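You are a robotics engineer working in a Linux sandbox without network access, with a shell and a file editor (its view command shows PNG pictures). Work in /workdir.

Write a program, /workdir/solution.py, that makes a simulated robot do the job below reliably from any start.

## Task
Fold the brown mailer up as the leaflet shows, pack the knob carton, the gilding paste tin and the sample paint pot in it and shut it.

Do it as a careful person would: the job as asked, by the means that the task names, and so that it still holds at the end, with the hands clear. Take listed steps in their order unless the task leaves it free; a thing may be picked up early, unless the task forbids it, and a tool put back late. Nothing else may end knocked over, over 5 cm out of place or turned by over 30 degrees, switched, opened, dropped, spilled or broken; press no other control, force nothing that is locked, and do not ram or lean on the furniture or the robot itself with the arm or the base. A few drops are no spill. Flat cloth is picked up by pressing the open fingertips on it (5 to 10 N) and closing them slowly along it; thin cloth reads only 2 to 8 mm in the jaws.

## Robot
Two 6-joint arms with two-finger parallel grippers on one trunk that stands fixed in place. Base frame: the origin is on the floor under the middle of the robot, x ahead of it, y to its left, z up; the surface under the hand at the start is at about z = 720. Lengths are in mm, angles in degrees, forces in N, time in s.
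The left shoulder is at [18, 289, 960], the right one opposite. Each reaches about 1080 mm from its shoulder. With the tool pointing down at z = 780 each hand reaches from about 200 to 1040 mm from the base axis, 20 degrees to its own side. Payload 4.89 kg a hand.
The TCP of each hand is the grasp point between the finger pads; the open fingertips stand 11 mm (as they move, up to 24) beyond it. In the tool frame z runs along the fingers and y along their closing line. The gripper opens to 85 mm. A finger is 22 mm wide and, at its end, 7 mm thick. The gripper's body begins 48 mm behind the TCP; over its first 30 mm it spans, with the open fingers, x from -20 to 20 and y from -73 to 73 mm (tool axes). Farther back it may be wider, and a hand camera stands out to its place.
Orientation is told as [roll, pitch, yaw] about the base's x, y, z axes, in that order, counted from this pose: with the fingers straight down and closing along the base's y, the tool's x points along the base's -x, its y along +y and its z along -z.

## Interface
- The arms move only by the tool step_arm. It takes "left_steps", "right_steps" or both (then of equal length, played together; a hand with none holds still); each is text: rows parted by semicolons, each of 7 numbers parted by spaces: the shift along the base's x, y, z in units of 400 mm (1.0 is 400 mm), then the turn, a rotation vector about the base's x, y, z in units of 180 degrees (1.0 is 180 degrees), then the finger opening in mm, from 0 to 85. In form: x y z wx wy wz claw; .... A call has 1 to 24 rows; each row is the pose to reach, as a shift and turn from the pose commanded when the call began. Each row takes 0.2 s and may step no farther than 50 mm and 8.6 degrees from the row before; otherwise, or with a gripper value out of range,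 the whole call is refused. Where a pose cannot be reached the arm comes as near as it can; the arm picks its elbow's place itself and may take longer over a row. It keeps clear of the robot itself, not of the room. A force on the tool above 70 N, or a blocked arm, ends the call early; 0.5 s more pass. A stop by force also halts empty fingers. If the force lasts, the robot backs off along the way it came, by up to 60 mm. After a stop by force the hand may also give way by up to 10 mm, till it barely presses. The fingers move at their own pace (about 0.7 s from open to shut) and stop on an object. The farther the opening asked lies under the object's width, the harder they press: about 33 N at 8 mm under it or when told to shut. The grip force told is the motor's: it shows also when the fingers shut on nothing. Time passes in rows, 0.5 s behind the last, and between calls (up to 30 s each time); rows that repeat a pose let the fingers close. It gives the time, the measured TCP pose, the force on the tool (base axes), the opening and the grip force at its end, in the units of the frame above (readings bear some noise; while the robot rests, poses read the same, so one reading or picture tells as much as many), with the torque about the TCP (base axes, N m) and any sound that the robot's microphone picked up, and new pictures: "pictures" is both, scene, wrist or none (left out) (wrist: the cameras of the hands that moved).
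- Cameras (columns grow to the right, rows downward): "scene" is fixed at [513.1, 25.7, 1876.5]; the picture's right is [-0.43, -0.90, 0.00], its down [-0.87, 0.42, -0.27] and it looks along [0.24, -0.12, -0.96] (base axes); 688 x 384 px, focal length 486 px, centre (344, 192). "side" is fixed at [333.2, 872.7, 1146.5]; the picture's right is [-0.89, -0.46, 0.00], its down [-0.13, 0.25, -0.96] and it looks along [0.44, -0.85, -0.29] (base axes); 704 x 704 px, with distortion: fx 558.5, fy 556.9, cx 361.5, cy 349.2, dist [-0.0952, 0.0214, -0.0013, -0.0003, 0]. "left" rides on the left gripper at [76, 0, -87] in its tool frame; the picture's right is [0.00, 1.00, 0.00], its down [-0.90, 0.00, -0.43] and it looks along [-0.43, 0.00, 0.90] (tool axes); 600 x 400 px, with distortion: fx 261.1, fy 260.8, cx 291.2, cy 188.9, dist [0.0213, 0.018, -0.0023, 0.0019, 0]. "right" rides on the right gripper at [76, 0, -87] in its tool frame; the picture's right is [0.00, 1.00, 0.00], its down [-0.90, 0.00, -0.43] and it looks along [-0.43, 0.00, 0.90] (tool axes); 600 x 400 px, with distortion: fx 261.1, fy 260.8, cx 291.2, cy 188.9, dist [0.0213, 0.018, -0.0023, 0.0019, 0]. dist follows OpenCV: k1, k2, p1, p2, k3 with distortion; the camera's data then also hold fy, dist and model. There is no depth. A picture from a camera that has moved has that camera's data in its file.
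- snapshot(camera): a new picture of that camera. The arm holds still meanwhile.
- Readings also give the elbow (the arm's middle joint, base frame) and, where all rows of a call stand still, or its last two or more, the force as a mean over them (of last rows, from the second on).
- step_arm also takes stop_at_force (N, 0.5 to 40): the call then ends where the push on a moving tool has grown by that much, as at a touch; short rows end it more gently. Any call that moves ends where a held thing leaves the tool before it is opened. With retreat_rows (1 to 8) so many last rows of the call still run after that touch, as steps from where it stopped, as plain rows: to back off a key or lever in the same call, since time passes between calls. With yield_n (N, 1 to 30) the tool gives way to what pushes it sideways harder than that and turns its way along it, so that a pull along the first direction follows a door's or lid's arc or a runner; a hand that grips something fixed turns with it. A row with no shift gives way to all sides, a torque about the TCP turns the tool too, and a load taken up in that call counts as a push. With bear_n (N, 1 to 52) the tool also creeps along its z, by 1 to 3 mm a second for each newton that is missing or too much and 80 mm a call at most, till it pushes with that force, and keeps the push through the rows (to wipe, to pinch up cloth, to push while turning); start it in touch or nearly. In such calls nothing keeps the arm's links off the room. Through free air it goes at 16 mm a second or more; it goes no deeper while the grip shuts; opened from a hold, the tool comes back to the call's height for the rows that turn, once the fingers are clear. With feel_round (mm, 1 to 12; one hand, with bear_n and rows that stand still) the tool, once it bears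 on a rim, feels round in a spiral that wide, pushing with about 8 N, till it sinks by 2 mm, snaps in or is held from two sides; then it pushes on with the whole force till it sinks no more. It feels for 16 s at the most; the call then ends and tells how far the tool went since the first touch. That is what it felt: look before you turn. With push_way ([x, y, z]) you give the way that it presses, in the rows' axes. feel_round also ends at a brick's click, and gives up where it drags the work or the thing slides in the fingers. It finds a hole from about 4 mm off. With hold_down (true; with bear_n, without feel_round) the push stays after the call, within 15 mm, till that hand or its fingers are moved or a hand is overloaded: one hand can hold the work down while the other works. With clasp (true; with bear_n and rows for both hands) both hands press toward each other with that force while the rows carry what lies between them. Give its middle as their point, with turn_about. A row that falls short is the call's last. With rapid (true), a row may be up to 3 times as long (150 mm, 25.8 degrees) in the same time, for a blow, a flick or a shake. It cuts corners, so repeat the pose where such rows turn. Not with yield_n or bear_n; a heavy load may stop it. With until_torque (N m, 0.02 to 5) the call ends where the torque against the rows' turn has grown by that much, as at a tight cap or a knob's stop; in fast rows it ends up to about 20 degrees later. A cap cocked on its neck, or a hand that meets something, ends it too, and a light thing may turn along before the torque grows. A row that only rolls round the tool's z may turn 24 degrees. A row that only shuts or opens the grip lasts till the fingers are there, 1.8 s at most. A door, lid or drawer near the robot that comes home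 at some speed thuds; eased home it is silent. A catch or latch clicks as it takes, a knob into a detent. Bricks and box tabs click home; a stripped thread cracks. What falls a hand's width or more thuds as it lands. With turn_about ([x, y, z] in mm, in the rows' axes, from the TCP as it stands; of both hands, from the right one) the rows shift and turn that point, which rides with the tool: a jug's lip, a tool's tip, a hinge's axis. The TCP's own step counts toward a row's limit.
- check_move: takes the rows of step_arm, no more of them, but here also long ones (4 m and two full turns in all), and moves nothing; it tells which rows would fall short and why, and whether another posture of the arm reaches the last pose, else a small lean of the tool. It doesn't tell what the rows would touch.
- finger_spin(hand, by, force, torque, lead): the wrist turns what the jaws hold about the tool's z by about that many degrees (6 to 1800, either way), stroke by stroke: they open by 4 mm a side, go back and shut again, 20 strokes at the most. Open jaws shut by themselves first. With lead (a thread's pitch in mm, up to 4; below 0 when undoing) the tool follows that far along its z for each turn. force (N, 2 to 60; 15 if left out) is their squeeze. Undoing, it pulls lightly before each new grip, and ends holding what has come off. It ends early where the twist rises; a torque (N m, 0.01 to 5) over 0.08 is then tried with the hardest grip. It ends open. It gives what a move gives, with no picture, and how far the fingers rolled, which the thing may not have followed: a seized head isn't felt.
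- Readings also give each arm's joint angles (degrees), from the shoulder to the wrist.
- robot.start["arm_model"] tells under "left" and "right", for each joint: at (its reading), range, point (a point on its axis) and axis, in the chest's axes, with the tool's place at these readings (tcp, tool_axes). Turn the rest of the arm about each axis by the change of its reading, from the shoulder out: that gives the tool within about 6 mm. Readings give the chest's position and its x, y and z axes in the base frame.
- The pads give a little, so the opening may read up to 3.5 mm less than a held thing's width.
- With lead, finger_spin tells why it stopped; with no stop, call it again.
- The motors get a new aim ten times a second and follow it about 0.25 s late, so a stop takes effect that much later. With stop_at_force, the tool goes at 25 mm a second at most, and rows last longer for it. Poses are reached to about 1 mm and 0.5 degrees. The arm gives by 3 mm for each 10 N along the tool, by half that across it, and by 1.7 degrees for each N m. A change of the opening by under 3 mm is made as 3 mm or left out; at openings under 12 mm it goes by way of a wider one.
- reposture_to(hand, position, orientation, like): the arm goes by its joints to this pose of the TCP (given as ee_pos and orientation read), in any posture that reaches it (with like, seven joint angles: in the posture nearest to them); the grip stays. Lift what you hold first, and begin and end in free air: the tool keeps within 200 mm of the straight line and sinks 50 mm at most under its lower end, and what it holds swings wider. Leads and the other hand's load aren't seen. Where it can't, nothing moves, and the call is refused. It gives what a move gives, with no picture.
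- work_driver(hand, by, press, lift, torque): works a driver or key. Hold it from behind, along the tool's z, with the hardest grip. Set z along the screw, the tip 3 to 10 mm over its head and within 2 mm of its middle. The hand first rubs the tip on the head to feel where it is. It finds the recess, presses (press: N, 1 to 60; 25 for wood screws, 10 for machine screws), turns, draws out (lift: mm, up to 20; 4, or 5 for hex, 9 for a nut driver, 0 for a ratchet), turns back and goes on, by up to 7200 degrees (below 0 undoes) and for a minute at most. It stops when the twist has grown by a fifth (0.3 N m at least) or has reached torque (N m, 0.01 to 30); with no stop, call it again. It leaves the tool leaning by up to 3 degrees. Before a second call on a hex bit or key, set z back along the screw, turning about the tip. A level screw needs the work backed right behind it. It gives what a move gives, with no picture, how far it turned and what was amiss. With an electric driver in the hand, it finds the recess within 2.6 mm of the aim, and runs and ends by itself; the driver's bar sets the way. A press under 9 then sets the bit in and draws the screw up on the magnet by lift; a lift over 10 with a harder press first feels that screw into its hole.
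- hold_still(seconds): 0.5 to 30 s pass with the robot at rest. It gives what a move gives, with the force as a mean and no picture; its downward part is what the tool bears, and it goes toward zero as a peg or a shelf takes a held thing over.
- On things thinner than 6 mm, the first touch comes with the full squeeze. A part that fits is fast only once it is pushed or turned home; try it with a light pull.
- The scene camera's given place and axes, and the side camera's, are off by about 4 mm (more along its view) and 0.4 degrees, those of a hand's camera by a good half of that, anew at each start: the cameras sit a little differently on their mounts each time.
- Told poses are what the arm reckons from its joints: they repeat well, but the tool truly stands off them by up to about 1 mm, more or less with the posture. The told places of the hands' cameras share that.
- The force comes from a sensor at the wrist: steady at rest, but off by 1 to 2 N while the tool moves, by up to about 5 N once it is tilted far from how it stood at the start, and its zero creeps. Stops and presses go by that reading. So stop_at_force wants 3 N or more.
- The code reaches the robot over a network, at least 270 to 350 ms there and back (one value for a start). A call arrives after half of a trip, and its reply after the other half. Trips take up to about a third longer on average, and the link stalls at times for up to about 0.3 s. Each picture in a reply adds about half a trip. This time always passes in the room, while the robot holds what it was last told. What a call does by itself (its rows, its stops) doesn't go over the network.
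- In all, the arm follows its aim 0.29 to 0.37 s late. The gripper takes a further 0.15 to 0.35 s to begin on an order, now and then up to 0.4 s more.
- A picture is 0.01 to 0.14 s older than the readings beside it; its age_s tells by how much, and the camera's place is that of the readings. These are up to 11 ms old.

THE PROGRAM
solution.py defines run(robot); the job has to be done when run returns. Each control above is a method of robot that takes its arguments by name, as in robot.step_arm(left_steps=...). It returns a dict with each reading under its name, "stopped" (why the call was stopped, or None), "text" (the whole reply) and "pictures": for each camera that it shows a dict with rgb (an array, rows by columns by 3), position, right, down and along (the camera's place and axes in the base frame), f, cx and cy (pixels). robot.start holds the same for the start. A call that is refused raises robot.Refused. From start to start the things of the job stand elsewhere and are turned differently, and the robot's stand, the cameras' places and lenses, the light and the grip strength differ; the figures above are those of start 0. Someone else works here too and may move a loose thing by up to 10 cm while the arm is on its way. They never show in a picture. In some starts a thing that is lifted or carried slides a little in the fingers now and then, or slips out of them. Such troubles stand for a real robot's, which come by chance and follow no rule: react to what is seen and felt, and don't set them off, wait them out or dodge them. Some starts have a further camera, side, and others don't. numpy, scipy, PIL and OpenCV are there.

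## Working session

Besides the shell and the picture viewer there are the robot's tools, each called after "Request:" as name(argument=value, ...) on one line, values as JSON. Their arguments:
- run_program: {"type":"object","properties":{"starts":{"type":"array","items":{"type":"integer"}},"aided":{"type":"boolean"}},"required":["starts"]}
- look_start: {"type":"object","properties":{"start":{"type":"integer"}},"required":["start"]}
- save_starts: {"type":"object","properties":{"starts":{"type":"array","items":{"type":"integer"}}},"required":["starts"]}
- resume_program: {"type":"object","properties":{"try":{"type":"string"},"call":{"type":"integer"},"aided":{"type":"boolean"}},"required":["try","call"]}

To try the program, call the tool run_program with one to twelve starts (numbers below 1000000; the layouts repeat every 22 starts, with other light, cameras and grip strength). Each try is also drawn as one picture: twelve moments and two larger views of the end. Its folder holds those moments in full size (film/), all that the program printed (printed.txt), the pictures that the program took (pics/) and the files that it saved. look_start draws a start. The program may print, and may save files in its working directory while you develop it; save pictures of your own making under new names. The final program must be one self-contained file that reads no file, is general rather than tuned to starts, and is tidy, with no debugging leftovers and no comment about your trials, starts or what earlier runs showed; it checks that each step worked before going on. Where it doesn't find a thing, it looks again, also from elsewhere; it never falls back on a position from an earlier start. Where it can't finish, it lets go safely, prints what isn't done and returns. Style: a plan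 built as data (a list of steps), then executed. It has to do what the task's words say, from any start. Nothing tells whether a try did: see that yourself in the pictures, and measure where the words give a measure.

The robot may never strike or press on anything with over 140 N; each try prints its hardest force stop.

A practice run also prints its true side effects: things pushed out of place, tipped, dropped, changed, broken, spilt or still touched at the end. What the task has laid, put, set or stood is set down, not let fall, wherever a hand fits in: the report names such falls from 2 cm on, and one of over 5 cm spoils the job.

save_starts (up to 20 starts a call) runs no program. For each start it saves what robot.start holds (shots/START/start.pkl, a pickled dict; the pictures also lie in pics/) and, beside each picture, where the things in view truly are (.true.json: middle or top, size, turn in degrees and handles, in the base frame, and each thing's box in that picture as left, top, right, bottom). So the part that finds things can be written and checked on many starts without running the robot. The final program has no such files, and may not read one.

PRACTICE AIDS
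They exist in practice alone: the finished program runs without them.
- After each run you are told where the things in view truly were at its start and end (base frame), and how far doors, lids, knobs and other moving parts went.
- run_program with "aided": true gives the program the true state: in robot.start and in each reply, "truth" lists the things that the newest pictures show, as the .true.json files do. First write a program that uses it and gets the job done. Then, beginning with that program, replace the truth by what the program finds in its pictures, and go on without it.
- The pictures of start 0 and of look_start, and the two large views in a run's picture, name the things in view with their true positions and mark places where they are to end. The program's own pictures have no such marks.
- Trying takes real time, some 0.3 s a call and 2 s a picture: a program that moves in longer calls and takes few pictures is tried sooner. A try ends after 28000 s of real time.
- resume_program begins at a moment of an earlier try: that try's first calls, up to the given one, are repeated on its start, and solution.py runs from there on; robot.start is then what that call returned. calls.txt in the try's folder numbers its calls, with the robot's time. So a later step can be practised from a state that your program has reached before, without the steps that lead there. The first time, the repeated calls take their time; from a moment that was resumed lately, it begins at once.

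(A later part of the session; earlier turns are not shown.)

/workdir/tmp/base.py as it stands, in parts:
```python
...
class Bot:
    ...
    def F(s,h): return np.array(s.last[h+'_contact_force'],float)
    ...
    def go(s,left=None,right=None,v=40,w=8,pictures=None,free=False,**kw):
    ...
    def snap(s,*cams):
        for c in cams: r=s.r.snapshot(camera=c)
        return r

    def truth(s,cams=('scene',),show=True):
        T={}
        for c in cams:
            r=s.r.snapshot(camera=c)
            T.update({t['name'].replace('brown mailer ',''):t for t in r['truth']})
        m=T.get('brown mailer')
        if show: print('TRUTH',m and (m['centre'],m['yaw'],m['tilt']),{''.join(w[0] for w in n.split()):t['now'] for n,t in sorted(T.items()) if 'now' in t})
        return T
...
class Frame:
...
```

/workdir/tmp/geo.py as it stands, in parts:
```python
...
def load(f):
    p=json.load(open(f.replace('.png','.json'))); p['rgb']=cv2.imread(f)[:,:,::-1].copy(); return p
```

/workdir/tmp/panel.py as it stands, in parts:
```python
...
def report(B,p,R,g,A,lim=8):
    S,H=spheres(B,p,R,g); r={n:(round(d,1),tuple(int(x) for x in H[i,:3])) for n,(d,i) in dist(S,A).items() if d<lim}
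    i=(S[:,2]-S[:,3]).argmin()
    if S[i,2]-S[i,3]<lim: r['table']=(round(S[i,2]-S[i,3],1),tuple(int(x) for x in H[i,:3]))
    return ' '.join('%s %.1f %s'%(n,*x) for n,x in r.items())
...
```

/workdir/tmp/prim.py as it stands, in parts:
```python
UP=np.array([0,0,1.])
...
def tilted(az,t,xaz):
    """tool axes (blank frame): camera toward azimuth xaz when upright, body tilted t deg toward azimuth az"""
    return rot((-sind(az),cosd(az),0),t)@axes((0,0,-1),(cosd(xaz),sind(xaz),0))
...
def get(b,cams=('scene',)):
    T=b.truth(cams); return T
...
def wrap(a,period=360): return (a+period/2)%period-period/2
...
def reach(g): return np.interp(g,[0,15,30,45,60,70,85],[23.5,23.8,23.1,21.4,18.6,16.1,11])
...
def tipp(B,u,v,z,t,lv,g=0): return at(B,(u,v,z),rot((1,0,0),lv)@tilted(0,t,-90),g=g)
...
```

Request:
resume_program(try="041_start0", call=136, aided=true)

```text
start 0: the program ran to its end; ended at 381 s after 34 calls; force stops 0; side effects: none; picture: runs/042_start0/film.png
truly, at the start (base frame, mm): brown mailer middle [739.0, -103.0, 721.0], turned -107.0 degrees; knob carton middle [803.0, -414.0, 743.0], turned 97.0 degrees; brown mailer inside top [743.0, -104.0, 723.0], turned -107.0 degrees; gilding paste tin middle [719.0, -425.0, 739.0], turned 97.0 degrees; sample paint pot middle [635.0, -436.0, 745.0], turned 97.0 degrees; brown mailer left front ear middle [693.0, 32.0, 721.0], turned to -0.0 degrees (shut 90.0, open 0.0); brown mailer left wall top middle [785.0, 45.0, 721.0], turned to 0.0 degrees (shut 90.0, open 0.0); brown mailer left inner wall middle [795.0, 75.0, 721.0], turned to 0.0 degrees (shut 90.0, open 0.0); brown mailer left outer wall middle [776.0, 14.0, 721.0], turned to -0.0 degrees (shut 90.0, open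 0.0); brown mailer front wall middle [658.0, -78.0, 721.0], turned to 0.0 degrees (shut 90.0, open 0.0); brown mailer right inner wall middle [683.0, -281.0, 721.0], turned to 0.0 degrees (shut 90.0, open 0.0); brown mailer left back ear middle [854.0, -19.0, 721.0], turned to 0.0 degrees (shut 90.0, open 0.0); order board middle [719.0, -425.0, 724.0], turned 97.0 degrees; brown mailer right wall top middle [692.0, -251.0, 721.0], turned to 0.0 degrees (shut 90.0, open 0.0); brown mailer right front ear middle [624.0, -187.0, 721.0], turned to -0.0 degrees (shut 90.0, open 0.0); brown mailer right outer wall middle [702.0, -220.0, 721.0], turned to -0.0 degrees (shut 90.0, open 0.0)
truly, at the end (base frame, mm): brown mailer middle [541.0, 3.0, 721.0], turned -90.0 degrees; knob carton middle [803.0, -414.0, 743.0], turned 97.0 degrees; brown mailer inside top [545.0, 3.0, 723.0], turned -90.0 degrees; gilding paste tin middle [719.0, -425.0, 739.0], turned 97.0 degrees; sample paint pot middle [635.0, -436.0, 745.0], turned 97.0 degrees; brown mailer left lid wing middle [601.0, 106.0, 835.0], turned to -1.2 degrees (shut 90.0, open 0.0); brown mailer right lid wing middle [600.0, -101.0, 835.0], turned to -0.4 degrees (shut 90.0, open 0.0); brown mailer left wall top middle [542.0, 93.0, 780.0], turned to 90.3 degrees (shut 90.0, open 0.0); brown mailer right wall top middle [541.0, -88.0, 779.0], turned to 93.3 degrees (shut 90.0, open 0.0); brown mailer left outer wall middle [542.0, 96.0, 751.0], turned to 89.5 degrees (shut 90.0, open 0.0); brown mailer tuck flap middle [603.0, 2.0, 915.0], turned to 0.0 degrees (shut 90.0, open 0.0); brown mailer left inner wall middle [542.0, 89.0, 751.0], turned to 89.0 degrees (shut 90.0, open 0.0); brown mailer left front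 ear middle [510.0, 93.0, 750.0], turned to 89.5 degrees (shut 90.0, open 0.0); brown mailer left back ear middle [574.0, 93.0, 750.0], turned to 89.5 degrees (shut 90.0, open 0.0); brown mailer right outer wall middle [541.0, -91.0, 751.0], turned to 89.5 degrees (shut 90.0, open 0.0); brown mailer right inner wall middle [541.0, -84.0, 751.0], turned to 86.0 degrees (shut 90.0, open 0.0)
truly, parts that move: brown mailer left front ear turns from 90 (shut) to 0 (open) degrees: -0 at the start, -0 to 89.8 on the way, 89.5 at the end; brown mailer left wall top turns from 90 (shut) to 0 (open) degrees: 0 at the start, 0 to 91.5 on the way, 90.3 at the end; brown mailer left inner wall turns from 90 (shut) to 0 (open) degrees: 0 at the start, 0 to 102.6 on the way, 89 at the end; brown mailer left outer wall turns from 90 (shut) to 0 (open) degrees: -0 at the start, -0 to 90.3 on the way, 89.5 at the end; brown mailer front wall turns from 90 (shut) to 0 (open) degrees: 0 at the start, 0 to 90.6 on the way, 89.1 at the end; brown mailer right inner wall turns from 90 (shut) to 0 (open) degrees: 0 at the start, 0 to 108.2 on the way, 86 at the end; brown mailer left back ear turns from 90 (shut) to 0 (open) degrees: 0 at the start, 0 to 89.5 on the way, 89.5 at the end; brown mailer right wall top turns from 90 (shut) to 0 (open) degrees: 0 at the start, -0.4 to 98.3 on the way, 93.3 at the end
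pinch 9.5 [-1.5  0.4  0.5]
bear [-5.6  2.7 23.4] [536.4, 93.7, 765.6]
table -0.5 pre 4.0 [13.   0.2  0.9]
  a 55 rad 9.7 tan 2.5    ([542.0, 4.0], -90.0, 0) bw=90 fw=91 lfe=90 liw=90 llw=-1 low=90 lwt=91 rbe=76 riw=47 rwt=9
    ([542.0, 4.0], -90.0, 0) lfe=90 liw=90 llw=-1 low=90 lwt=91 rbe=88 rfe=88 riw=44 row=77 rwt=11
[83. 85.] [ 6.  1. 11.] 0.0  90 94 26 0 0
[78. 85.] [2. 2. 4.] 0.0  86 81 27 0 0
[68. 92.] [2. 2. 2.] 0.0  83 66 26 0 0
[83. 90.] [1. 1. 2.] 50.0  77 69 29 0 0
[76. 80.] [2. 0. 2.] 53.2  82 74 31 0 0
[77. 69.] [0. 1. 3.] 52.9  82 82 34 89 0
[78. 60.] [1. 2. 4.] 47.3  86 82 45 89 0
[82. 51.] [0. 2. 2.] 38.4  88 94 48 89 0
[84. 47.] [-0.  2.  3.] 28.4  89 98 57 89 0
[86. 45.] [-8.  0.  4.] 22.8  89 97 63 89 0
[92. 47.] [ 5. -1.  9.] 9.2  90 72 108 0 0
4 [4. 1. 9.] 10.0 None    ([542.0, 2.0], -90.0, 0) lfe=90 liw=90 llw=-1 low=90 lwt=91 rbe=90 rfe=90 riw=106 row=90 rwt=74
   >> ['heard: click, click']
8 [ 4. -0.  9.] 12.8 click, click    ([542.0, 2.0], -90.0, 0) lfe=90 liw=90 llw=-1 low=90 lwt=91 rbe=90 rfe=90 riw=101 row=90 rwt=80
12 [ 7. -0. 10.] 16.0 None    ([542.0, 2.0], -90.0, 0) lfe=90 liw=90 llw=-1 low=90 lwt=91 rbe=90 rfe=90 riw=100 row=90 rwt=81
   >> ["right hand out of reach, approached as far as the arm can: row 1 (row 1: the arm can't take that pose from this posture; short by 0.0 mm and 3.0 degre"]
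    ([542.0, 2.0], -90.0, 0) lfe=90 liw=89 llw=-1 low=90 lwt=92 rbe=90 rfe=90 riw=98 row=90 rwt=81
[-6.   0.5 29.2] None    ([542.0, 2.0], -90.0, 0) lfe=90 liw=89 llw=-1 low=90 lwt=92 rbe=90 rfe=90 riw=86 row=90 rwt=94
TRUTH ([541.0, 3.0, 721.0], -90.0, 0) {'lfe': 89.5, 'liw': 89.0, 'llw': -1.2, 'low': 89.5, 'lwt': 90.3, 'rfe': 89.5, 'riw': 86.0, 'rlw': -0.4, 'row': 89.5, 'rwt': 93.3, 'tf': 0.0}
```

```bash
cd /workdir; tail -1 runs/042_start0/calls.txt; python - <<'E'
import json,glob
S={}
for f in glob.glob('shots/*/pics/*.true.json'):
    d=json.load(open(f)); d=d if isinstance(d,list) else d.get('things',d)
    for t in d:
        if 'mailer' not in t['name']: S.setdefault(t['name'],set()).add(tuple(t.get('size',[])))
print(S)
E
cat >> tmp/prim.py <<'E'
GOODS={'gilding paste tin':(43,21,0,24,22),'knob carton':(34,28,-40,0,14),'sample paint pot':(40,33,42,-10,10)}
def grip_pose(p,xaz,lv,g):
    R=tilted(xaz,lv,xaz); return (np.array(p)-R[:,2]*reach(g),R,g)
def pack(b,B,name,c,yaw=None):
    w,H,u,v,lv=GOODS[name]; home=B.yaw-90
    xaz=home if yaw is None else home+wrap(yaw+90-home,180)
    top=np.array([c[0],c[1],729+H-12.]); g=w+20
    b.go(right=[grip_pose(top+110*UP,xaz,lv,g)],free=True); b.snap('right')
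    b.go(right=[grip_pose(top+25*UP,xaz,lv,g),(grip_pose(top,xaz,lv,w)[0],None,g)],v=20)
    b.go(right=[(None,None,w-3)]); print(name,b.last['right_gripper_width'],b.last['right_grasp_force'],b.F('right'))
    P=lambda z:grip_pose(B.p(u,v,3+H-12+z),home,lv,w)[:2]
    b.go(right=[grip_pose(top+70*UP,xaz,lv,w)[:2],P(76),P(76),P(8)],v=25); print(b.last['right_gripper_width'],b.F('right'),b.last['stopped'])
    b.go(right=[P(-4)],v=3,stop_at_force=3); print(b.cmd['right'][0]-P(0)[0])
    b.go(right=[(None,None,w+7)]); b.go(right=[(b.cmd['right'][0]+90*UP,)],free=True)
E
cat > tmp/p7.py <<'E'
def run(robot):
    b=Bot(robot); b.grip={'left':0,'right':0}
    T=b.truth(); B=Frame((541,3),-90.2)
    for n in GOODS: pack(b,B,n,T[n]['centre'],T[n]['yaw'] if 'carton' in n else None)
    b.go(right=[tipp(B,0,0,160,0,0,40)],free=True); b.truth(('right',))
    b.go(right=[tipp(B,200,0,200,0,0)],free=True); T=b.truth()
E
cat tmp/base.py tmp/prim.py tmp/p7.py > solution.py; cd tmp; cat > g3.py <<'E'
exec(open('base.py').read()); exec(open('prim.py').read())
from panel import *
B=Frame((0,0),0)
A=dict(fw=90,bw=90,lfe=90,lbe=90,rfe=90,rbe=90,low=90,lwt=90,liw=90,row=90,rwt=90,riw=90)
for n,(w,H,u,v,lv) in GOODS.items():
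    p,R,g=grip_pose(B.p(u,v,3+H-12),-90,lv,w); print(n,report(B,p,R,w+7,A,10))
E
python g3.py
```

```text
170 380.7 s snapshot
{'knob carton': {(34.0, 60.0, 28.0)}, 'gilding paste tin': {(43.0, 43.0, 21.0)}, 'sample paint pot': {(40.0, 40.0, 33.0)}, 'order board': {(130.0, 260.0, 9.0)}}
gilding paste tin base 6.0 (7, -28, 18) l 9.3 (-55, 0, -110) table 9.0 (7, -28, 18)
knob carton lfe 7.5 (8, 46, -28) low 2.2 (8, 46, -28) lwt -1.3 (8, 46, -28) liw 0.2 (8, 46, -28)
sample paint pot rfe 9.7 (8, -43, -27) row 6.7 (8, -49, -29) rwt 3.7 (8, -43, -27) riw 4.7 (8, -37, -25)
```

```bash
cd /workdir; ls; ls tmp; cat tmp/base.py; cat tmp/prim.py; cat tmp/p7.py
```

```text
log.txt
pics
runs
shots
solution.py
start0
tmp
base.py
dry.py
g1.py
g2.py
g3.py
geo.py
kin.py
m.png
mont.py
o.png
opt.py
ov.py
ov0.png
ov1.png
ov2.png
ov2.py
ov3.png
ov3.py
p1.py
p2.py
p3.py
p4.py
p5.py
p6.py
p7.py
panel.py
prim.py
t1.py
import numpy as np, cv2, pickle, time
T0=time.time()
from scipy.spatial.transform import Rotation as Rot
R0=np.diag([-1.,1,-1])
def rpy(r,p,y): return Rot.from_euler('xyz',[r,p,y],degrees=True).as_matrix()@R0
def rot(axis,deg):
    a=np.array(axis,float); return Rot.from_rotvec(a/np.linalg.norm(a)*np.radians(deg)).as_matrix()
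def lean_yaw(h,R):
    z=R[:,2]; c=np.cross([0,0,-1],z); n=np.linalg.norm(c)
    rv=c/max(n,1e-9)*np.arctan2(n,-z[2])
    Y=Rot.from_rotvec(-rv).as_matrix()@R@R0
    yaw=np.degrees(np.arctan2(Y[1,0],Y[0,0])); mid=-35 if h=='left' else 35
    return np.r_[np.degrees(rv[:2]),(yaw-mid+180)%360-180+mid]
def from_lean_yaw(a): return Rot.from_rotvec([a[0],a[1],0],degrees=True).as_matrix()@rot((0,0,1),a[2])@R0
def log(*a):
    with open('log.txt','a') as f: print(*a,file=f)
class Bot:
    def __init__(s,robot):
        s.r=robot; s.last=robot.start
        s.cmd={h:s.meas(h) for h in('left','right')}
        s.grip={h:min(85,s.last[h+'_gripper_width']) for h in('left','right')}
    def meas(s,h): return np.array(s.last[h+'_ee_pos'],float), rpy(*s.last[h+'_orientation'])
    def F(s,h): return np.array(s.last[h+'_contact_force'],float)
    def interp(s,h,wps,v,w):
        p,R=s.cmd[h]; g=s.grip[h]; out=[]
        for wp in wps:
            p1=p if wp[0] is None else np.array(wp[0],float); R1=R if len(wp)<2 or wp[1] is None else wp[1]
            g=g if len(wp)<3 or wp[2] is None else wp[2]
            a0,a1=lean_yaw(h,R),lean_yaw(h,R1)
            ang=np.hypot(np.linalg.norm((a1-a0)[:2]),abs((a1-a0)[2])+0.3*np.linalg.norm((a1-a0)[:2])*(abs((a1-a0)[2])>5))
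            n=max(1,int(np.ceil(max(np.linalg.norm(p1-p)/v,np.degrees(0)+ang/w)-1e-6)))
            for i in range(1,n+1): out.append((p+(p1-p)*i/n,from_lean_yaw(a0+(a1-a0)*i/n),g))
            p,R=p1,R1
        return out
    def go(s,left=None,right=None,v=40,w=8,pictures=None,free=False,**kw):
        rows={h:s.interp(h,x,v,w) for h,x in(('left',left),('right',right)) if x}
        n=max(map(len,rows.values()))
        for h in rows: rows[h]+=[rows[h][-1]]*(n-len(rows[h]))
        for k in range(0,n,24):
            a=dict(kw)
            for h in rows:
                p0,Q=s.cmd[h]
                a[h+'_steps']='; '.join(' '.join('%.5f'%x for x in[*((p-p0)/400),*(Rot.from_matrix(R@Q.T).as_rotvec()/np.pi),g]) for p,R,g in rows[h][k:k+24])
            if pictures and k+24>=n: a['pictures']=pictures
            s.last=s.r.step_arm(**a)
            for h in rows:
                p,R,g=rows[h][k:k+24][-1]; s.cmd[h]=(p,R); s.grip[h]=g
            s.say(rows)
            extra=[l for l in s.last['text'].split('\n') if not any(l.startswith(k) for k in('time','left_','right_','chest','left j','right j','stops so','stopped in'))]; extra=[l[:150] for l in extra]
            if any(extra): print('   >>',extra)
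            far=any(np.linalg.norm(s.meas(h)[0]-s.cmd[h][0])>30 for h in rows)
            if s.last['stopped'] or far or 'bear_n' in kw or 'yield_n' in kw:
                for h in rows: s.cmd[h]=s.meas(h)
                if s.last['stopped'] or far: break
        if free:
            for h in rows:
                if np.linalg.norm(s.meas(h)[0]-s.cmd[h][0])>0.9: s.cmd[h]=s.meas(h)
        return s.last
    def say(s,hs):
        L=s.last
        for h in hs: log('t%.1f/%.0f'%(L['time'],time.time()-T0),h[0],L[h+'_ee_pos'],L[h+'_orientation'],'err',np.round(s.meas(h)[0]-s.cmd[h][0],1),'F',L[h+'_contact_force'],'w',L[h+'_gripper_width'],L[h+'_grasp_force'],(L['stopped'] or '')[:60],L.get('sound',''))
    def snap(s,*cams):
        for c in cams: r=s.r.snapshot(camera=c)
        return r

    def truth(s,cams=('scene',),show=True):
        T={}
        for c in cams:
            r=s.r.snapshot(camera=c)
            T.update({t['name'].replace('brown mailer ',''):t for t in r['truth']})
        m=T.get('brown mailer')
        if show: print('TRUTH',m and (m['centre'],m['yaw'],m['tilt']),{''.join(w[0] for w in n.split()):t['now'] for n,t in sorted(T.items()) if 'now' in t})
        return T
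    def hold(s,t=0.5):
        s.last=s.r.hold_still(seconds=t); s.say(['left','right'])

def unit(a): a=np.array(a,float); return a/np.linalg.norm(a)
def axes(z,x):
    z=unit(z); x=unit(np.array(x,float)-z*np.dot(x,z)); return np.column_stack([x,np.cross(z,x),z])
PIV={'back wall':(0,56.5),'front wall':(0,-56.5),'left outer wall':(-93.3,0),'right outer wall':(93.3,0),'brown mailer':(0,0)}
FLAT={'left front ear':(-90,-86.3),'right front ear':(90,-86.3),'left back ear':(-90,86.3),'right back ear':(90,86.3),'left inner wall':(-158,0),'right inner wall':(158,0),'left wall top':(-151.3,0),'right wall top':(151.3,0),'lid':(0,114.7),'tuck flap':(0,224.4),'left lid wing':(-81.7,168),'right lid wing':(81.7,168)}
class Frame:
    def __init__(s,c,yaw): s.c=np.array([c[0],c[1],720.]); s.yaw=yaw; s.R=rot((0,0,1),yaw)
    def p(s,*a): return s.c+s.R@np.array(a,float).ravel()
    def inv(s,p): return (np.array(p)-s.c)@s.R
    def tip(s,p,z,x,g=None,off=(0,0,23.5)):
        R=s.R@axes(z,x); return (s.p(p)-R@np.array(off,float),R,g)
def frame_of(T,flat=False):
    M=dict(PIV,**FLAT) if flat else PIV
    A=np.array([M[n] for n in M if n in T]); B=np.array([T[n].get('pivot',T[n]['centre'])[:2] for n in M if n in T])
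    a=A-A.mean(0); q=B-B.mean(0)
    yaw=np.arctan2((a[:,0]*q[:,1]-a[:,1]*q[:,0]).sum(),(a*q).sum())
    if len(A)<3: yaw=np.radians(T['brown mailer']['yaw'])
    R=rot((0,0,1),np.degrees(yaw))[:2,:2]; c=B.mean(0)-R@A.mean(0)
    print('frame',np.round(c,1),round(np.degrees(yaw),2))
    return Frame(c,np.degrees(yaw))
def sind(a): return np.sin(np.radians(a))
def cosd(a): return np.cos(np.radians(a))
def angs(b):
    T={t['name'].replace('brown mailer ',''):t for t in b.last.get('truth',[])}; m=T.get('brown mailer')
    print('   ANG',m and (m['centre'],m['yaw'],m['tilt']),{''.join(w[0] for w in n.split()):t['now'] for n,t in sorted(T.items()) if 'now' in t})

def now(b,n):
    for t in b.last.get('truth',[]):
        if t['name']=='brown mailer '+n: return t.get('now')
UP=np.array([0,0,1.])
def lean(du,dv):
    """tool z for a hand whose body leans du degrees toward +u and dv toward +v"""
    return unit([-np.tan(np.radians(du)),-np.tan(np.radians(dv)),-1])
def tilted(az,t,xaz):
    """tool axes (blank frame): camera toward azimuth xaz when upright, body tilted t deg toward azimuth az"""
    return rot((-sind(az),cosd(az),0),t)@axes((0,0,-1),(cosd(xaz),sind(xaz),0))
def at(B,p,R,off=(0,0,23.5),g=None):
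    R=B.R@R; return (B.p(p)-R@np.array(off,float),R,g)
def get(b,cams=('scene',)):
    T=b.truth(cams); return T
def tf(b):
    return {t['name'].replace('brown mailer ',''):t for t in b.last.get('truth',[])}
def hold(b,B,h,u,v,R,n=30,z=3,other=None,high=70,bias=(0,0)):
    o={} if other is None else {'left' if h=='right' else 'right':other}
    b.go(**{h:[at(B,np.array([u,v,z])-R[:,2]*high,R,g=0),at(B,(u,v,z+7+11*np.hypot(*R[:2,2])),R,g=0)]},**o)
    b.go(**{h:[at(B,(u,v,z-4),R)]},v=3,stop_at_force=4)
    w=unit(np.array([-0.26,0.08 if h=='left' else -0.12,-1])+B.R@[*bias,0])
    b.push=dict(getattr(b,'push',{}),**{h:w})
    b.go(**{h:[(None,)]*3},bear_n=n,hold_down=True,push_way=[float(x) for x in w])

def lift_path(B,p0,e0,L,az,xaz,angs,pre=((0,85,110),(5,5,10)),tilt=((25,50),(0,45)),k0=1.3):
    """p0: point on the hinge; e0: flat radial direction; az: azimuth of the edge's normal"""
    e0=np.array([*e0,0.]); p0=np.array([*p0,1.5]); m=np.array([cosd(az),sind(az),0]); out=[]
    sx=-11 if cosd(xaz-az)>0 else 11
    for a in angs:
        Q=rot(np.cross(e0,UP),a); tau=a+np.interp(a,*tilt)
        pr=np.interp(a,*pre); k=np.interp(a,[0,85,110],[k0,k0,1.5])
        out.append(at(B,p0+Q@(L*e0-pr*m-k*UP),Q@tilted(az,tau,xaz),off=(sx,0,23.5)))
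    return out
def wrap(a,period=360): return (a+period/2)%period-period/2
COUPLES=[(((185,-52.5),90),((-185,52.5),-90)),(((76.5,243),180),((-141,-80),0)),(((70,-114),90),((-109,206.5),-70))]
MID=np.array([0,45.])
def turn_blank(b,B,gyaw=-90):
    need=wrap(gyaw-B.yaw); opts=[]; sg=np.sign(need)
    for pair in COUPLES:
        pair=[(np.array([sg*q[0],q[1]]),a if sg>0 else 180-a) for q,a in pair]
        d=B.p(*pair[1][0],0)-B.p(*pair[0][0],0); dev=wrap(np.degrees(np.arctan2(d[1],d[0]))-90,180)
        turn=np.clip(dev+need,-55,55)-dev
        if abs(dev)<=55: opts.append((abs(need-turn)+0.01*max(abs(dev),abs(dev+turn)),turn,sorted(pair,key=lambda q:-B.p(*q[0],0)[1])))
    _,turn,pair=min(opts,key=lambda o:o[0])
    def both(F,gap,z):
        out={}
        for h,(q,a) in zip(('left','right'),pair):
            xaz=a+180*round((180-B.yaw-turn/2-a)/180)
            out[h]=[at(F,(*(q-(11+gap)*np.array([cosd(a),sind(a)])),z),tilted(0,0,xaz),g=0)]
        return out
    def chain(*L): return {h:sum((x[h] for x in L),[]) for h in('left','right')}
    b.go(**chain(both(B,12,70),both(B,12,8)),free=True)
    b.go(**both(B,12,0.3),v=4)
    Fs=[Frame((0,0),B.yaw+turn*s) for s in np.linspace(0,1,int(abs(turn)/4)+2)]
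    Fs=[Frame(B.p(*MID,0)-F.R@[*MID,0],F.yaw) for F in Fs]
    b.go(**chain(*[both(F,1,0.3) for F in Fs],both(Fs[-1],1,0.3)),v=14)
    print(b.last['left_ee_pos'][2],b.last['right_ee_pos'][2],b.F('left'),b.F('right'))
    b.go(**chain(both(Fs[-1],5,3),both(Fs[-1],10,80)),free=True)
    return Fs[-1]
def drag(b,B,goal):
    D=rpy(0,0,0); m=B.p(0,25,0); d=np.r_[np.array(goal)-B.p(*MID,0)[:2],0]
    p=m-d/6*min(1,150/np.linalg.norm(d))
    b.go(right=[(p+[0,0,100],D,0),(p+[0,0,32],)],free=True)
    b.go(right=[(p+[0,0,20],)],v=3,stop_at_force=3)
    p=b.cmd['right'][0]-[0,0,6]
    b.go(right=[(p,),(p+d/0.75,),(None,)],v=20)
    b.go(right=[(p+d/0.75+[0,0,60],)],free=True)
def let_go(b,h,R,d=40):
    p=b.cmd[h][0]-b.push[h]*20; b.go(**{h:[(p,),(p-b.cmd[h][1][:,2]*d,)]},v=20); b.cmd[h]=b.meas(h)
def lift(b,B,h,p0,e0,L,az,xaz,angs,name,k0=1.3,**k):
    m=np.array([cosd(az),sind(az),0]); E=np.array([*p0,0])+L*np.array([*e0,0]); R=tilted(az,0,xaz); off=(-11 if cosd(xaz-az)>0 else 11,0,23.5)
    b.go(**{h:[at(B,E+7*m+70*UP,R,off,0),at(B,E+7*m+7*UP,R,off,0)]},free=True)
    Fz=b.F(h)
    b.go(**{h:[at(B,E+7*m-4*UP,R,off)]},v=3,stop_at_force=3)
    z=B.inv(b.cmd[h][0])[2]-23.5
    b.go(**{h:[at(B,E-6*m+(z+0.3)*UP,R,off)]},v=2,stop_at_force=3.5)
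    e=(B.inv(b.cmd[h][0]+b.cmd[h][1]@off)-E)@m; print('table %.1f edge %.1f'%(z,e))
    G=Frame(B.c[:2],B.yaw); G.c=B.p(e*m+z*UP)
    F0=b.F(h)*0+Fz
    for A in angs:
        b.go(**{h:lift_path(G,p0,e0,L,az,xaz,A,k0=k0,**k)},v=6,w=6)
        print('  a',A[-1],np.round((b.F(h)-F0)@B.R,1),end=''); angs_(b)
    return G
def angs_(b,lim=0.6):
    T=tf(b); m=T.get('brown mailer')
    print('   ',m and (m['centre'][:2],m['yaw'],m['tilt']),' '.join('%s=%.0f'%(''.join(w[0] for w in n.split()),t['now']) for n,t in sorted(T.items()) if abs(t.get('now',0))>lim))
def edge_pose(B,p0,az,L,a,t,xaz,dr=0,dn=0):
    """leading edge of the fingertips at radius L+dr, dn above the mid-plane of a panel at angle a; tool leaning out by t"""
    e=np.array([cosd(az),sind(az),0]); Q=rot(np.cross(e,UP),a)
    return at(B,np.array([*p0,1.5])+Q@((L+dr)*e+dn*UP),tilted(az,t,xaz),off=(-11 if cosd(xaz-az)>0 else 11,0,23.5))
def pry(b,B,h,p0,az,L,xaz,angs,P=10):
    """friction lift of a flat edge"""
    e=np.array([cosd(az),sind(az),0]); t=2
    pose=lambda G,a,dr,dn: edge_pose(G,p0,az,L,a,t,xaz,dr,dn)[:2]+(0,)
    for attempt in range(4):
        b.go(**{h:[pose(B,0,8,70),pose(B,0,8,6)]},free=True)
        F0=b.F(h)
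        b.go(**{h:[pose(B,0,8,-5)]},v=3,stop_at_force=3)
        dz=b.cmd[h][0][2]-pose(B,0,8,0)[0][2]+0.1
        G=Frame(B.c[:2],B.yaw); G.c=B.p((dz+1.0)*UP)
        pre=P/3.5
        for k in range(4):
            b.go(**{h:[pose(G,0,-pre,-1),(None,),(None,)]},v=4)
            f=(b.F(h)-F0)@B.R
            print('table %.1f'%dz,'pre %.1f'%pre,np.round(f,1))
            if abs(P-f@e)<3.5: break
            pre+=np.clip((P-f@e)/3,-3,4)
        G.c=G.c-B.R@e*(pre-P/3); pre=P/3
        b.go(**{h:[pose(G,a,-pre,-1) for a in angs]},v=4,w=6)
        f=(b.F(h)-F0)@B.R; a=angs[-1]; rad=f@e*cosd(a)+f[2]*sind(a)
        print('  a',a,'rad %.1f tan %.1f'%(rad,f@e*sind(a)-f[2]*cosd(a)),end=''); angs_(b)
        b.go(**{h:[pose(G,a,15,0)]},v=10,free=True)
        if rad>4: return G
    raise RuntimeError('pry')
def swing(B,p0,az,L,xaz,angs,lean=((30,70),(0,45)),d=10):
    out=[]
    for a in angs:
        t=np.interp(a,*lean); r=min(a+t,90)
        p,R,g=edge_pose(B,p0,az,L,a,t,xaz,-d*sind(r),-1.5-d*cosd(r))
        low=min((p+R@[x,0,23.5])[2] for x in(-11,11))
        out.append((p+[0,0,max(0,B.c[2]+3-low)],R,g))
    return out

def tilt_pose(B,a,dz=0,g=None):
    R=tilted(90,0.6*a,0)
    return at(B,np.array([40,56.5-113*cosd(a),1.5+113*sind(a)+dz])-38*R[:,2],R,(0,0,0),g)
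def back_path(B,s,angs,u=108,r=128):
    out=[]; R=tilted(0 if s>0 else 180,45,-90)
    for a in angs:
        d=1.5+11*sind(a)+max(37*cosd(a),-5*cosd(a))
        out.append(at(B,(s*u,56.5+r*cosd(a)+d*sind(a),max(12,1.5+r*sind(a)-d*cosd(a))),R,g=0))
    return out

def ear_path(B,s,f,pts):
    """s: side (+1 right), f: +1 back, -1 front"""
    return [at(B,(s*u,f*v,z),tilted(np.degrees(np.arctan2(lv,s*lu)),np.hypot(lu,lv),-90),g=0) for u,v,z,lu,lv in pts]
FRONT_EAR=[(140,110,90,15,-10),(128,95,14,15,-10),(130,60,14,25,-10),(122,35,16,32,0),(100,20,15,25,8),(75,22,14,12,10),(60,32,14,0,10),(56,39,14,0,8),(72,20,14,0,0),(65,5,90,0,0)]
BACK_EAR=[(185,100,80,45,0),(128,95,16,45,0),(130,60,16,42,-8),(122,35,16,35,-15),(100,20,14,15,-22),(75,22,14,5,-22),(60,32,14,0,-20),(56,39,14,0,-15),(72,20,14,0,-15),(65,-5,90,0,-12)]

def reach(g): return np.interp(g,[0,15,30,45,60,70,85],[23.5,23.8,23.1,21.4,18.6,16.1,11])
def straddle(B,s,rows,lv=15):
    """rows: (u and height of the inner fingertip's pad edge, opening, outward lean)"""
    out=[]
    for u,z,g,t in rows:
        R=rot((1,0,0),lv)@tilted(0,s*t,-90)
        out.append(at(B,(s*u,0,z),R,(0,s*g/2*(-1 if R[0,1]>0 else 1),reach(g)),g))
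    return out
def ear_hold_pose(B,s,w,pre,lean,up=0):
    r=61.5-pre; a=w-50; v=56.5-r*sind(a); z=1.5+r*cosd(a)+up
    g=min(85,2*(56.5-61.5*sind(a)-7)); R=tilted(-90,lean,0 if s>0 else 180)
    dv=-np.tan(np.radians(lean))*0; sh=v*sind(lean)/max(np.tan(np.radians(a)),0.3)
    return at(B,(s*95,sh,z),R,(0,0,reach(g)),g)
HAND={1:'right',-1:'left'}
def sweep_ears(b,B,s):
    h=HAND[s]
    for f,pts in((1,BACK_EAR),(-1,FRONT_EAR)):
        P=ear_path(B,s,f,pts)
        b.go(**{h:P[:2]},free=True); b.go(**{h:P[2:8]},v=14); print(b.F(h),end=''); angs_(b); b.go(**{h:P[8:]},v=25,free=True)
        if f>0: b.go(**{h:[at(B,(s*128,-60,100),tilted(0,0,-90))]})
    angs_(b)
def raise_flap(b,B,s):
    h=HAND[s]; az=0 if s>0 else 180
    pry(b,B,h,(s*154.6,0),az,58.9,az,range(5,51,5),P=14)
    p0=(s*93.3,0); k=dict(lean=((10,50),(0,40)),d=20)
    b.go(**{h:[edge_pose(B,p0,az,120,0,0,az,8,3)]+swing(B,p0,az,118,az,[3,8,15,25],**k)+swing(B,p0,az,112,az,[40,55,70,85,98,98],**k)},v=14); print(b.F(h),end=''); angs_(b)
    b.go(**{h:swing(B,p0,az,112,az,[80,65,50],**k)+[at(B,(s*230,0,130),tilted(az,20,az))]},v=25,free=True); angs_(b)

def ear_hold(b,B,s,n=20,pre=7):
    h=HAND[s]; p=ear_hold_pose(B,s,55,pre,0)
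    b.go(**{h:[(p[0]+[0,0,70],p[1],85),(p[0]+[0,0,14],)]},free=True); F0=b.F(h)
    b.go(**{h:[ear_hold_pose(B,s,w,pre,np.interp(w,[72,88],[0,10])) for w in (55,55,58,62,66,70,74,78,82,86,90,92,92) for _ in range(2)]},v=4); print('ears',np.round((b.F(h)-F0)@B.R,1),b.last[h+'_gripper_width'],end=''); angs_(b)
    b.push=dict(getattr(b,'push',{}),**{h:-UP})
    if n: b.go(**{h:[(None,)]*3},bear_n=n,hold_down=True); print('bear',np.round((b.F(h)-F0)@B.R,1),end=''); angs_(b)
NAME={1:'right',-1:'left'}
def trace(b,B,s,rows,F0,lv=15):
    h=HAND[s]; n=NAME[s]
    for p in straddle(B,s,rows,lv):
        b.go(**{h:[p,p]},v=8); print(np.round(B.inv(b.meas(h)[0])[::2]),np.round((b.F(h)-F0)@B.R),b.last[h+'_gripper_width'],b.last.get('sound') or '',*['%.0f'%(now(b,k) or 0) for k in(n+' outer wall',n+' wall top',n+' inner wall','front wall','back wall')])
def swing_flap(b,B,s):
    h=HAND[s]; az=0 if s>0 else 180
    p0=(s*93.3,0); k=dict(lean=((0,50),(18,40)),d=20)
    b.go(**{h:[edge_pose(B,p0,az,120,0,18,az,14,60),edge_pose(B,p0,az,120,0,18,az,14,8)]},free=True)
    b.go(**{h:swing(B,p0,az,120,az,[3,12,18,25],**k)+swing(B,p0,az,112,az,[40,55,70,85,98,98],**k)},v=14); angs_(b)
    b.go(**{h:swing(B,p0,az,112,az,[80,65,50],**k)+[at(B,(s*230,0,130),tilted(az,20,az))]},v=25,free=True)
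def tipp(B,u,v,z,t,lv,g=0): return at(B,(u,v,z),rot((1,0,0),lv)@tilted(0,t,-90),g=g)
def shear(B,s,t,lv=15):
    R=rot((1,0,0),lv)@tilted(0,-s*t,-90); g=9+36*sind(t)
    return at(B,(s*94.8,-36*sind(lv),22+36*cosd(lv)-t/8),R,(0,s*(1 if R[0,1]>0 else -1)*g/2,23.5-36),0)
def pinch_hold(b,B,s,n=25):
    h=HAND[s]
    b.go(**{h:[tipp(B,s*90,0,90,0,15,36),tipp(B,s*90,0,24,0,15,36)]},free=True)
    b.go(**{h:[(None,None,0)]}); print('pinch',b.last[h+'_gripper_width'],b.F(h))
    b.go(**{h:[(None,)]*3},bear_n=n,hold_down=True,push_way=[0,0,-1]); print('bear',b.F(h),b.last[h+'_ee_pos'])
GOODS={'gilding paste tin':(43,21,0,24,22),'knob carton':(34,28,-40,0,14),'sample paint pot':(40,33,42,-10,10)}
def grip_pose(p,xaz,lv,g):
    R=tilted(xaz,lv,xaz); return (np.array(p)-R[:,2]*reach(g),R,g)
def pack(b,B,name,c,yaw=None):
    w,H,u,v,lv=GOODS[name]; home=B.yaw-90
    xaz=home if yaw is None else home+wrap(yaw+90-home,180)
    top=np.array([c[0],c[1],729+H-12.]); g=w+20
    b.go(right=[grip_pose(top+110*UP,xaz,lv,g)],free=True); b.snap('right')
    b.go(right=[grip_pose(top+25*UP,xaz,lv,g),(grip_pose(top,xaz,lv,w)[0],None,g)],v=20)
    b.go(right=[(None,None,w-3)]); print(name,b.last['right_gripper_width'],b.last['right_grasp_force'],b.F('right'))
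    P=lambda z:grip_pose(B.p(u,v,3+H-12+z),home,lv,w)[:2]
    b.go(right=[grip_pose(top+70*UP,xaz,lv,w)[:2],P(76),P(76),P(8)],v=25); print(b.last['right_gripper_width'],b.F('right'),b.last['stopped'])
    b.go(right=[P(-4)],v=3,stop_at_force=3); print(b.cmd['right'][0]-P(0)[0])
    b.go(right=[(None,None,w+7)]); b.go(right=[(b.cmd['right'][0]+90*UP,)],free=True)
def run(robot):
    b=Bot(robot); b.grip={'left':0,'right':0}
    T=b.truth(); B=Frame((541,3),-90.2)
    for n in GOODS: pack(b,B,n,T[n]['centre'],T[n]['yaw'] if 'carton' in n else None)
    b.go(right=[tipp(B,0,0,160,0,0,40)],free=True); b.truth(('right',))
    b.go(right=[tipp(B,200,0,200,0,0)],free=True); T=b.truth()
```

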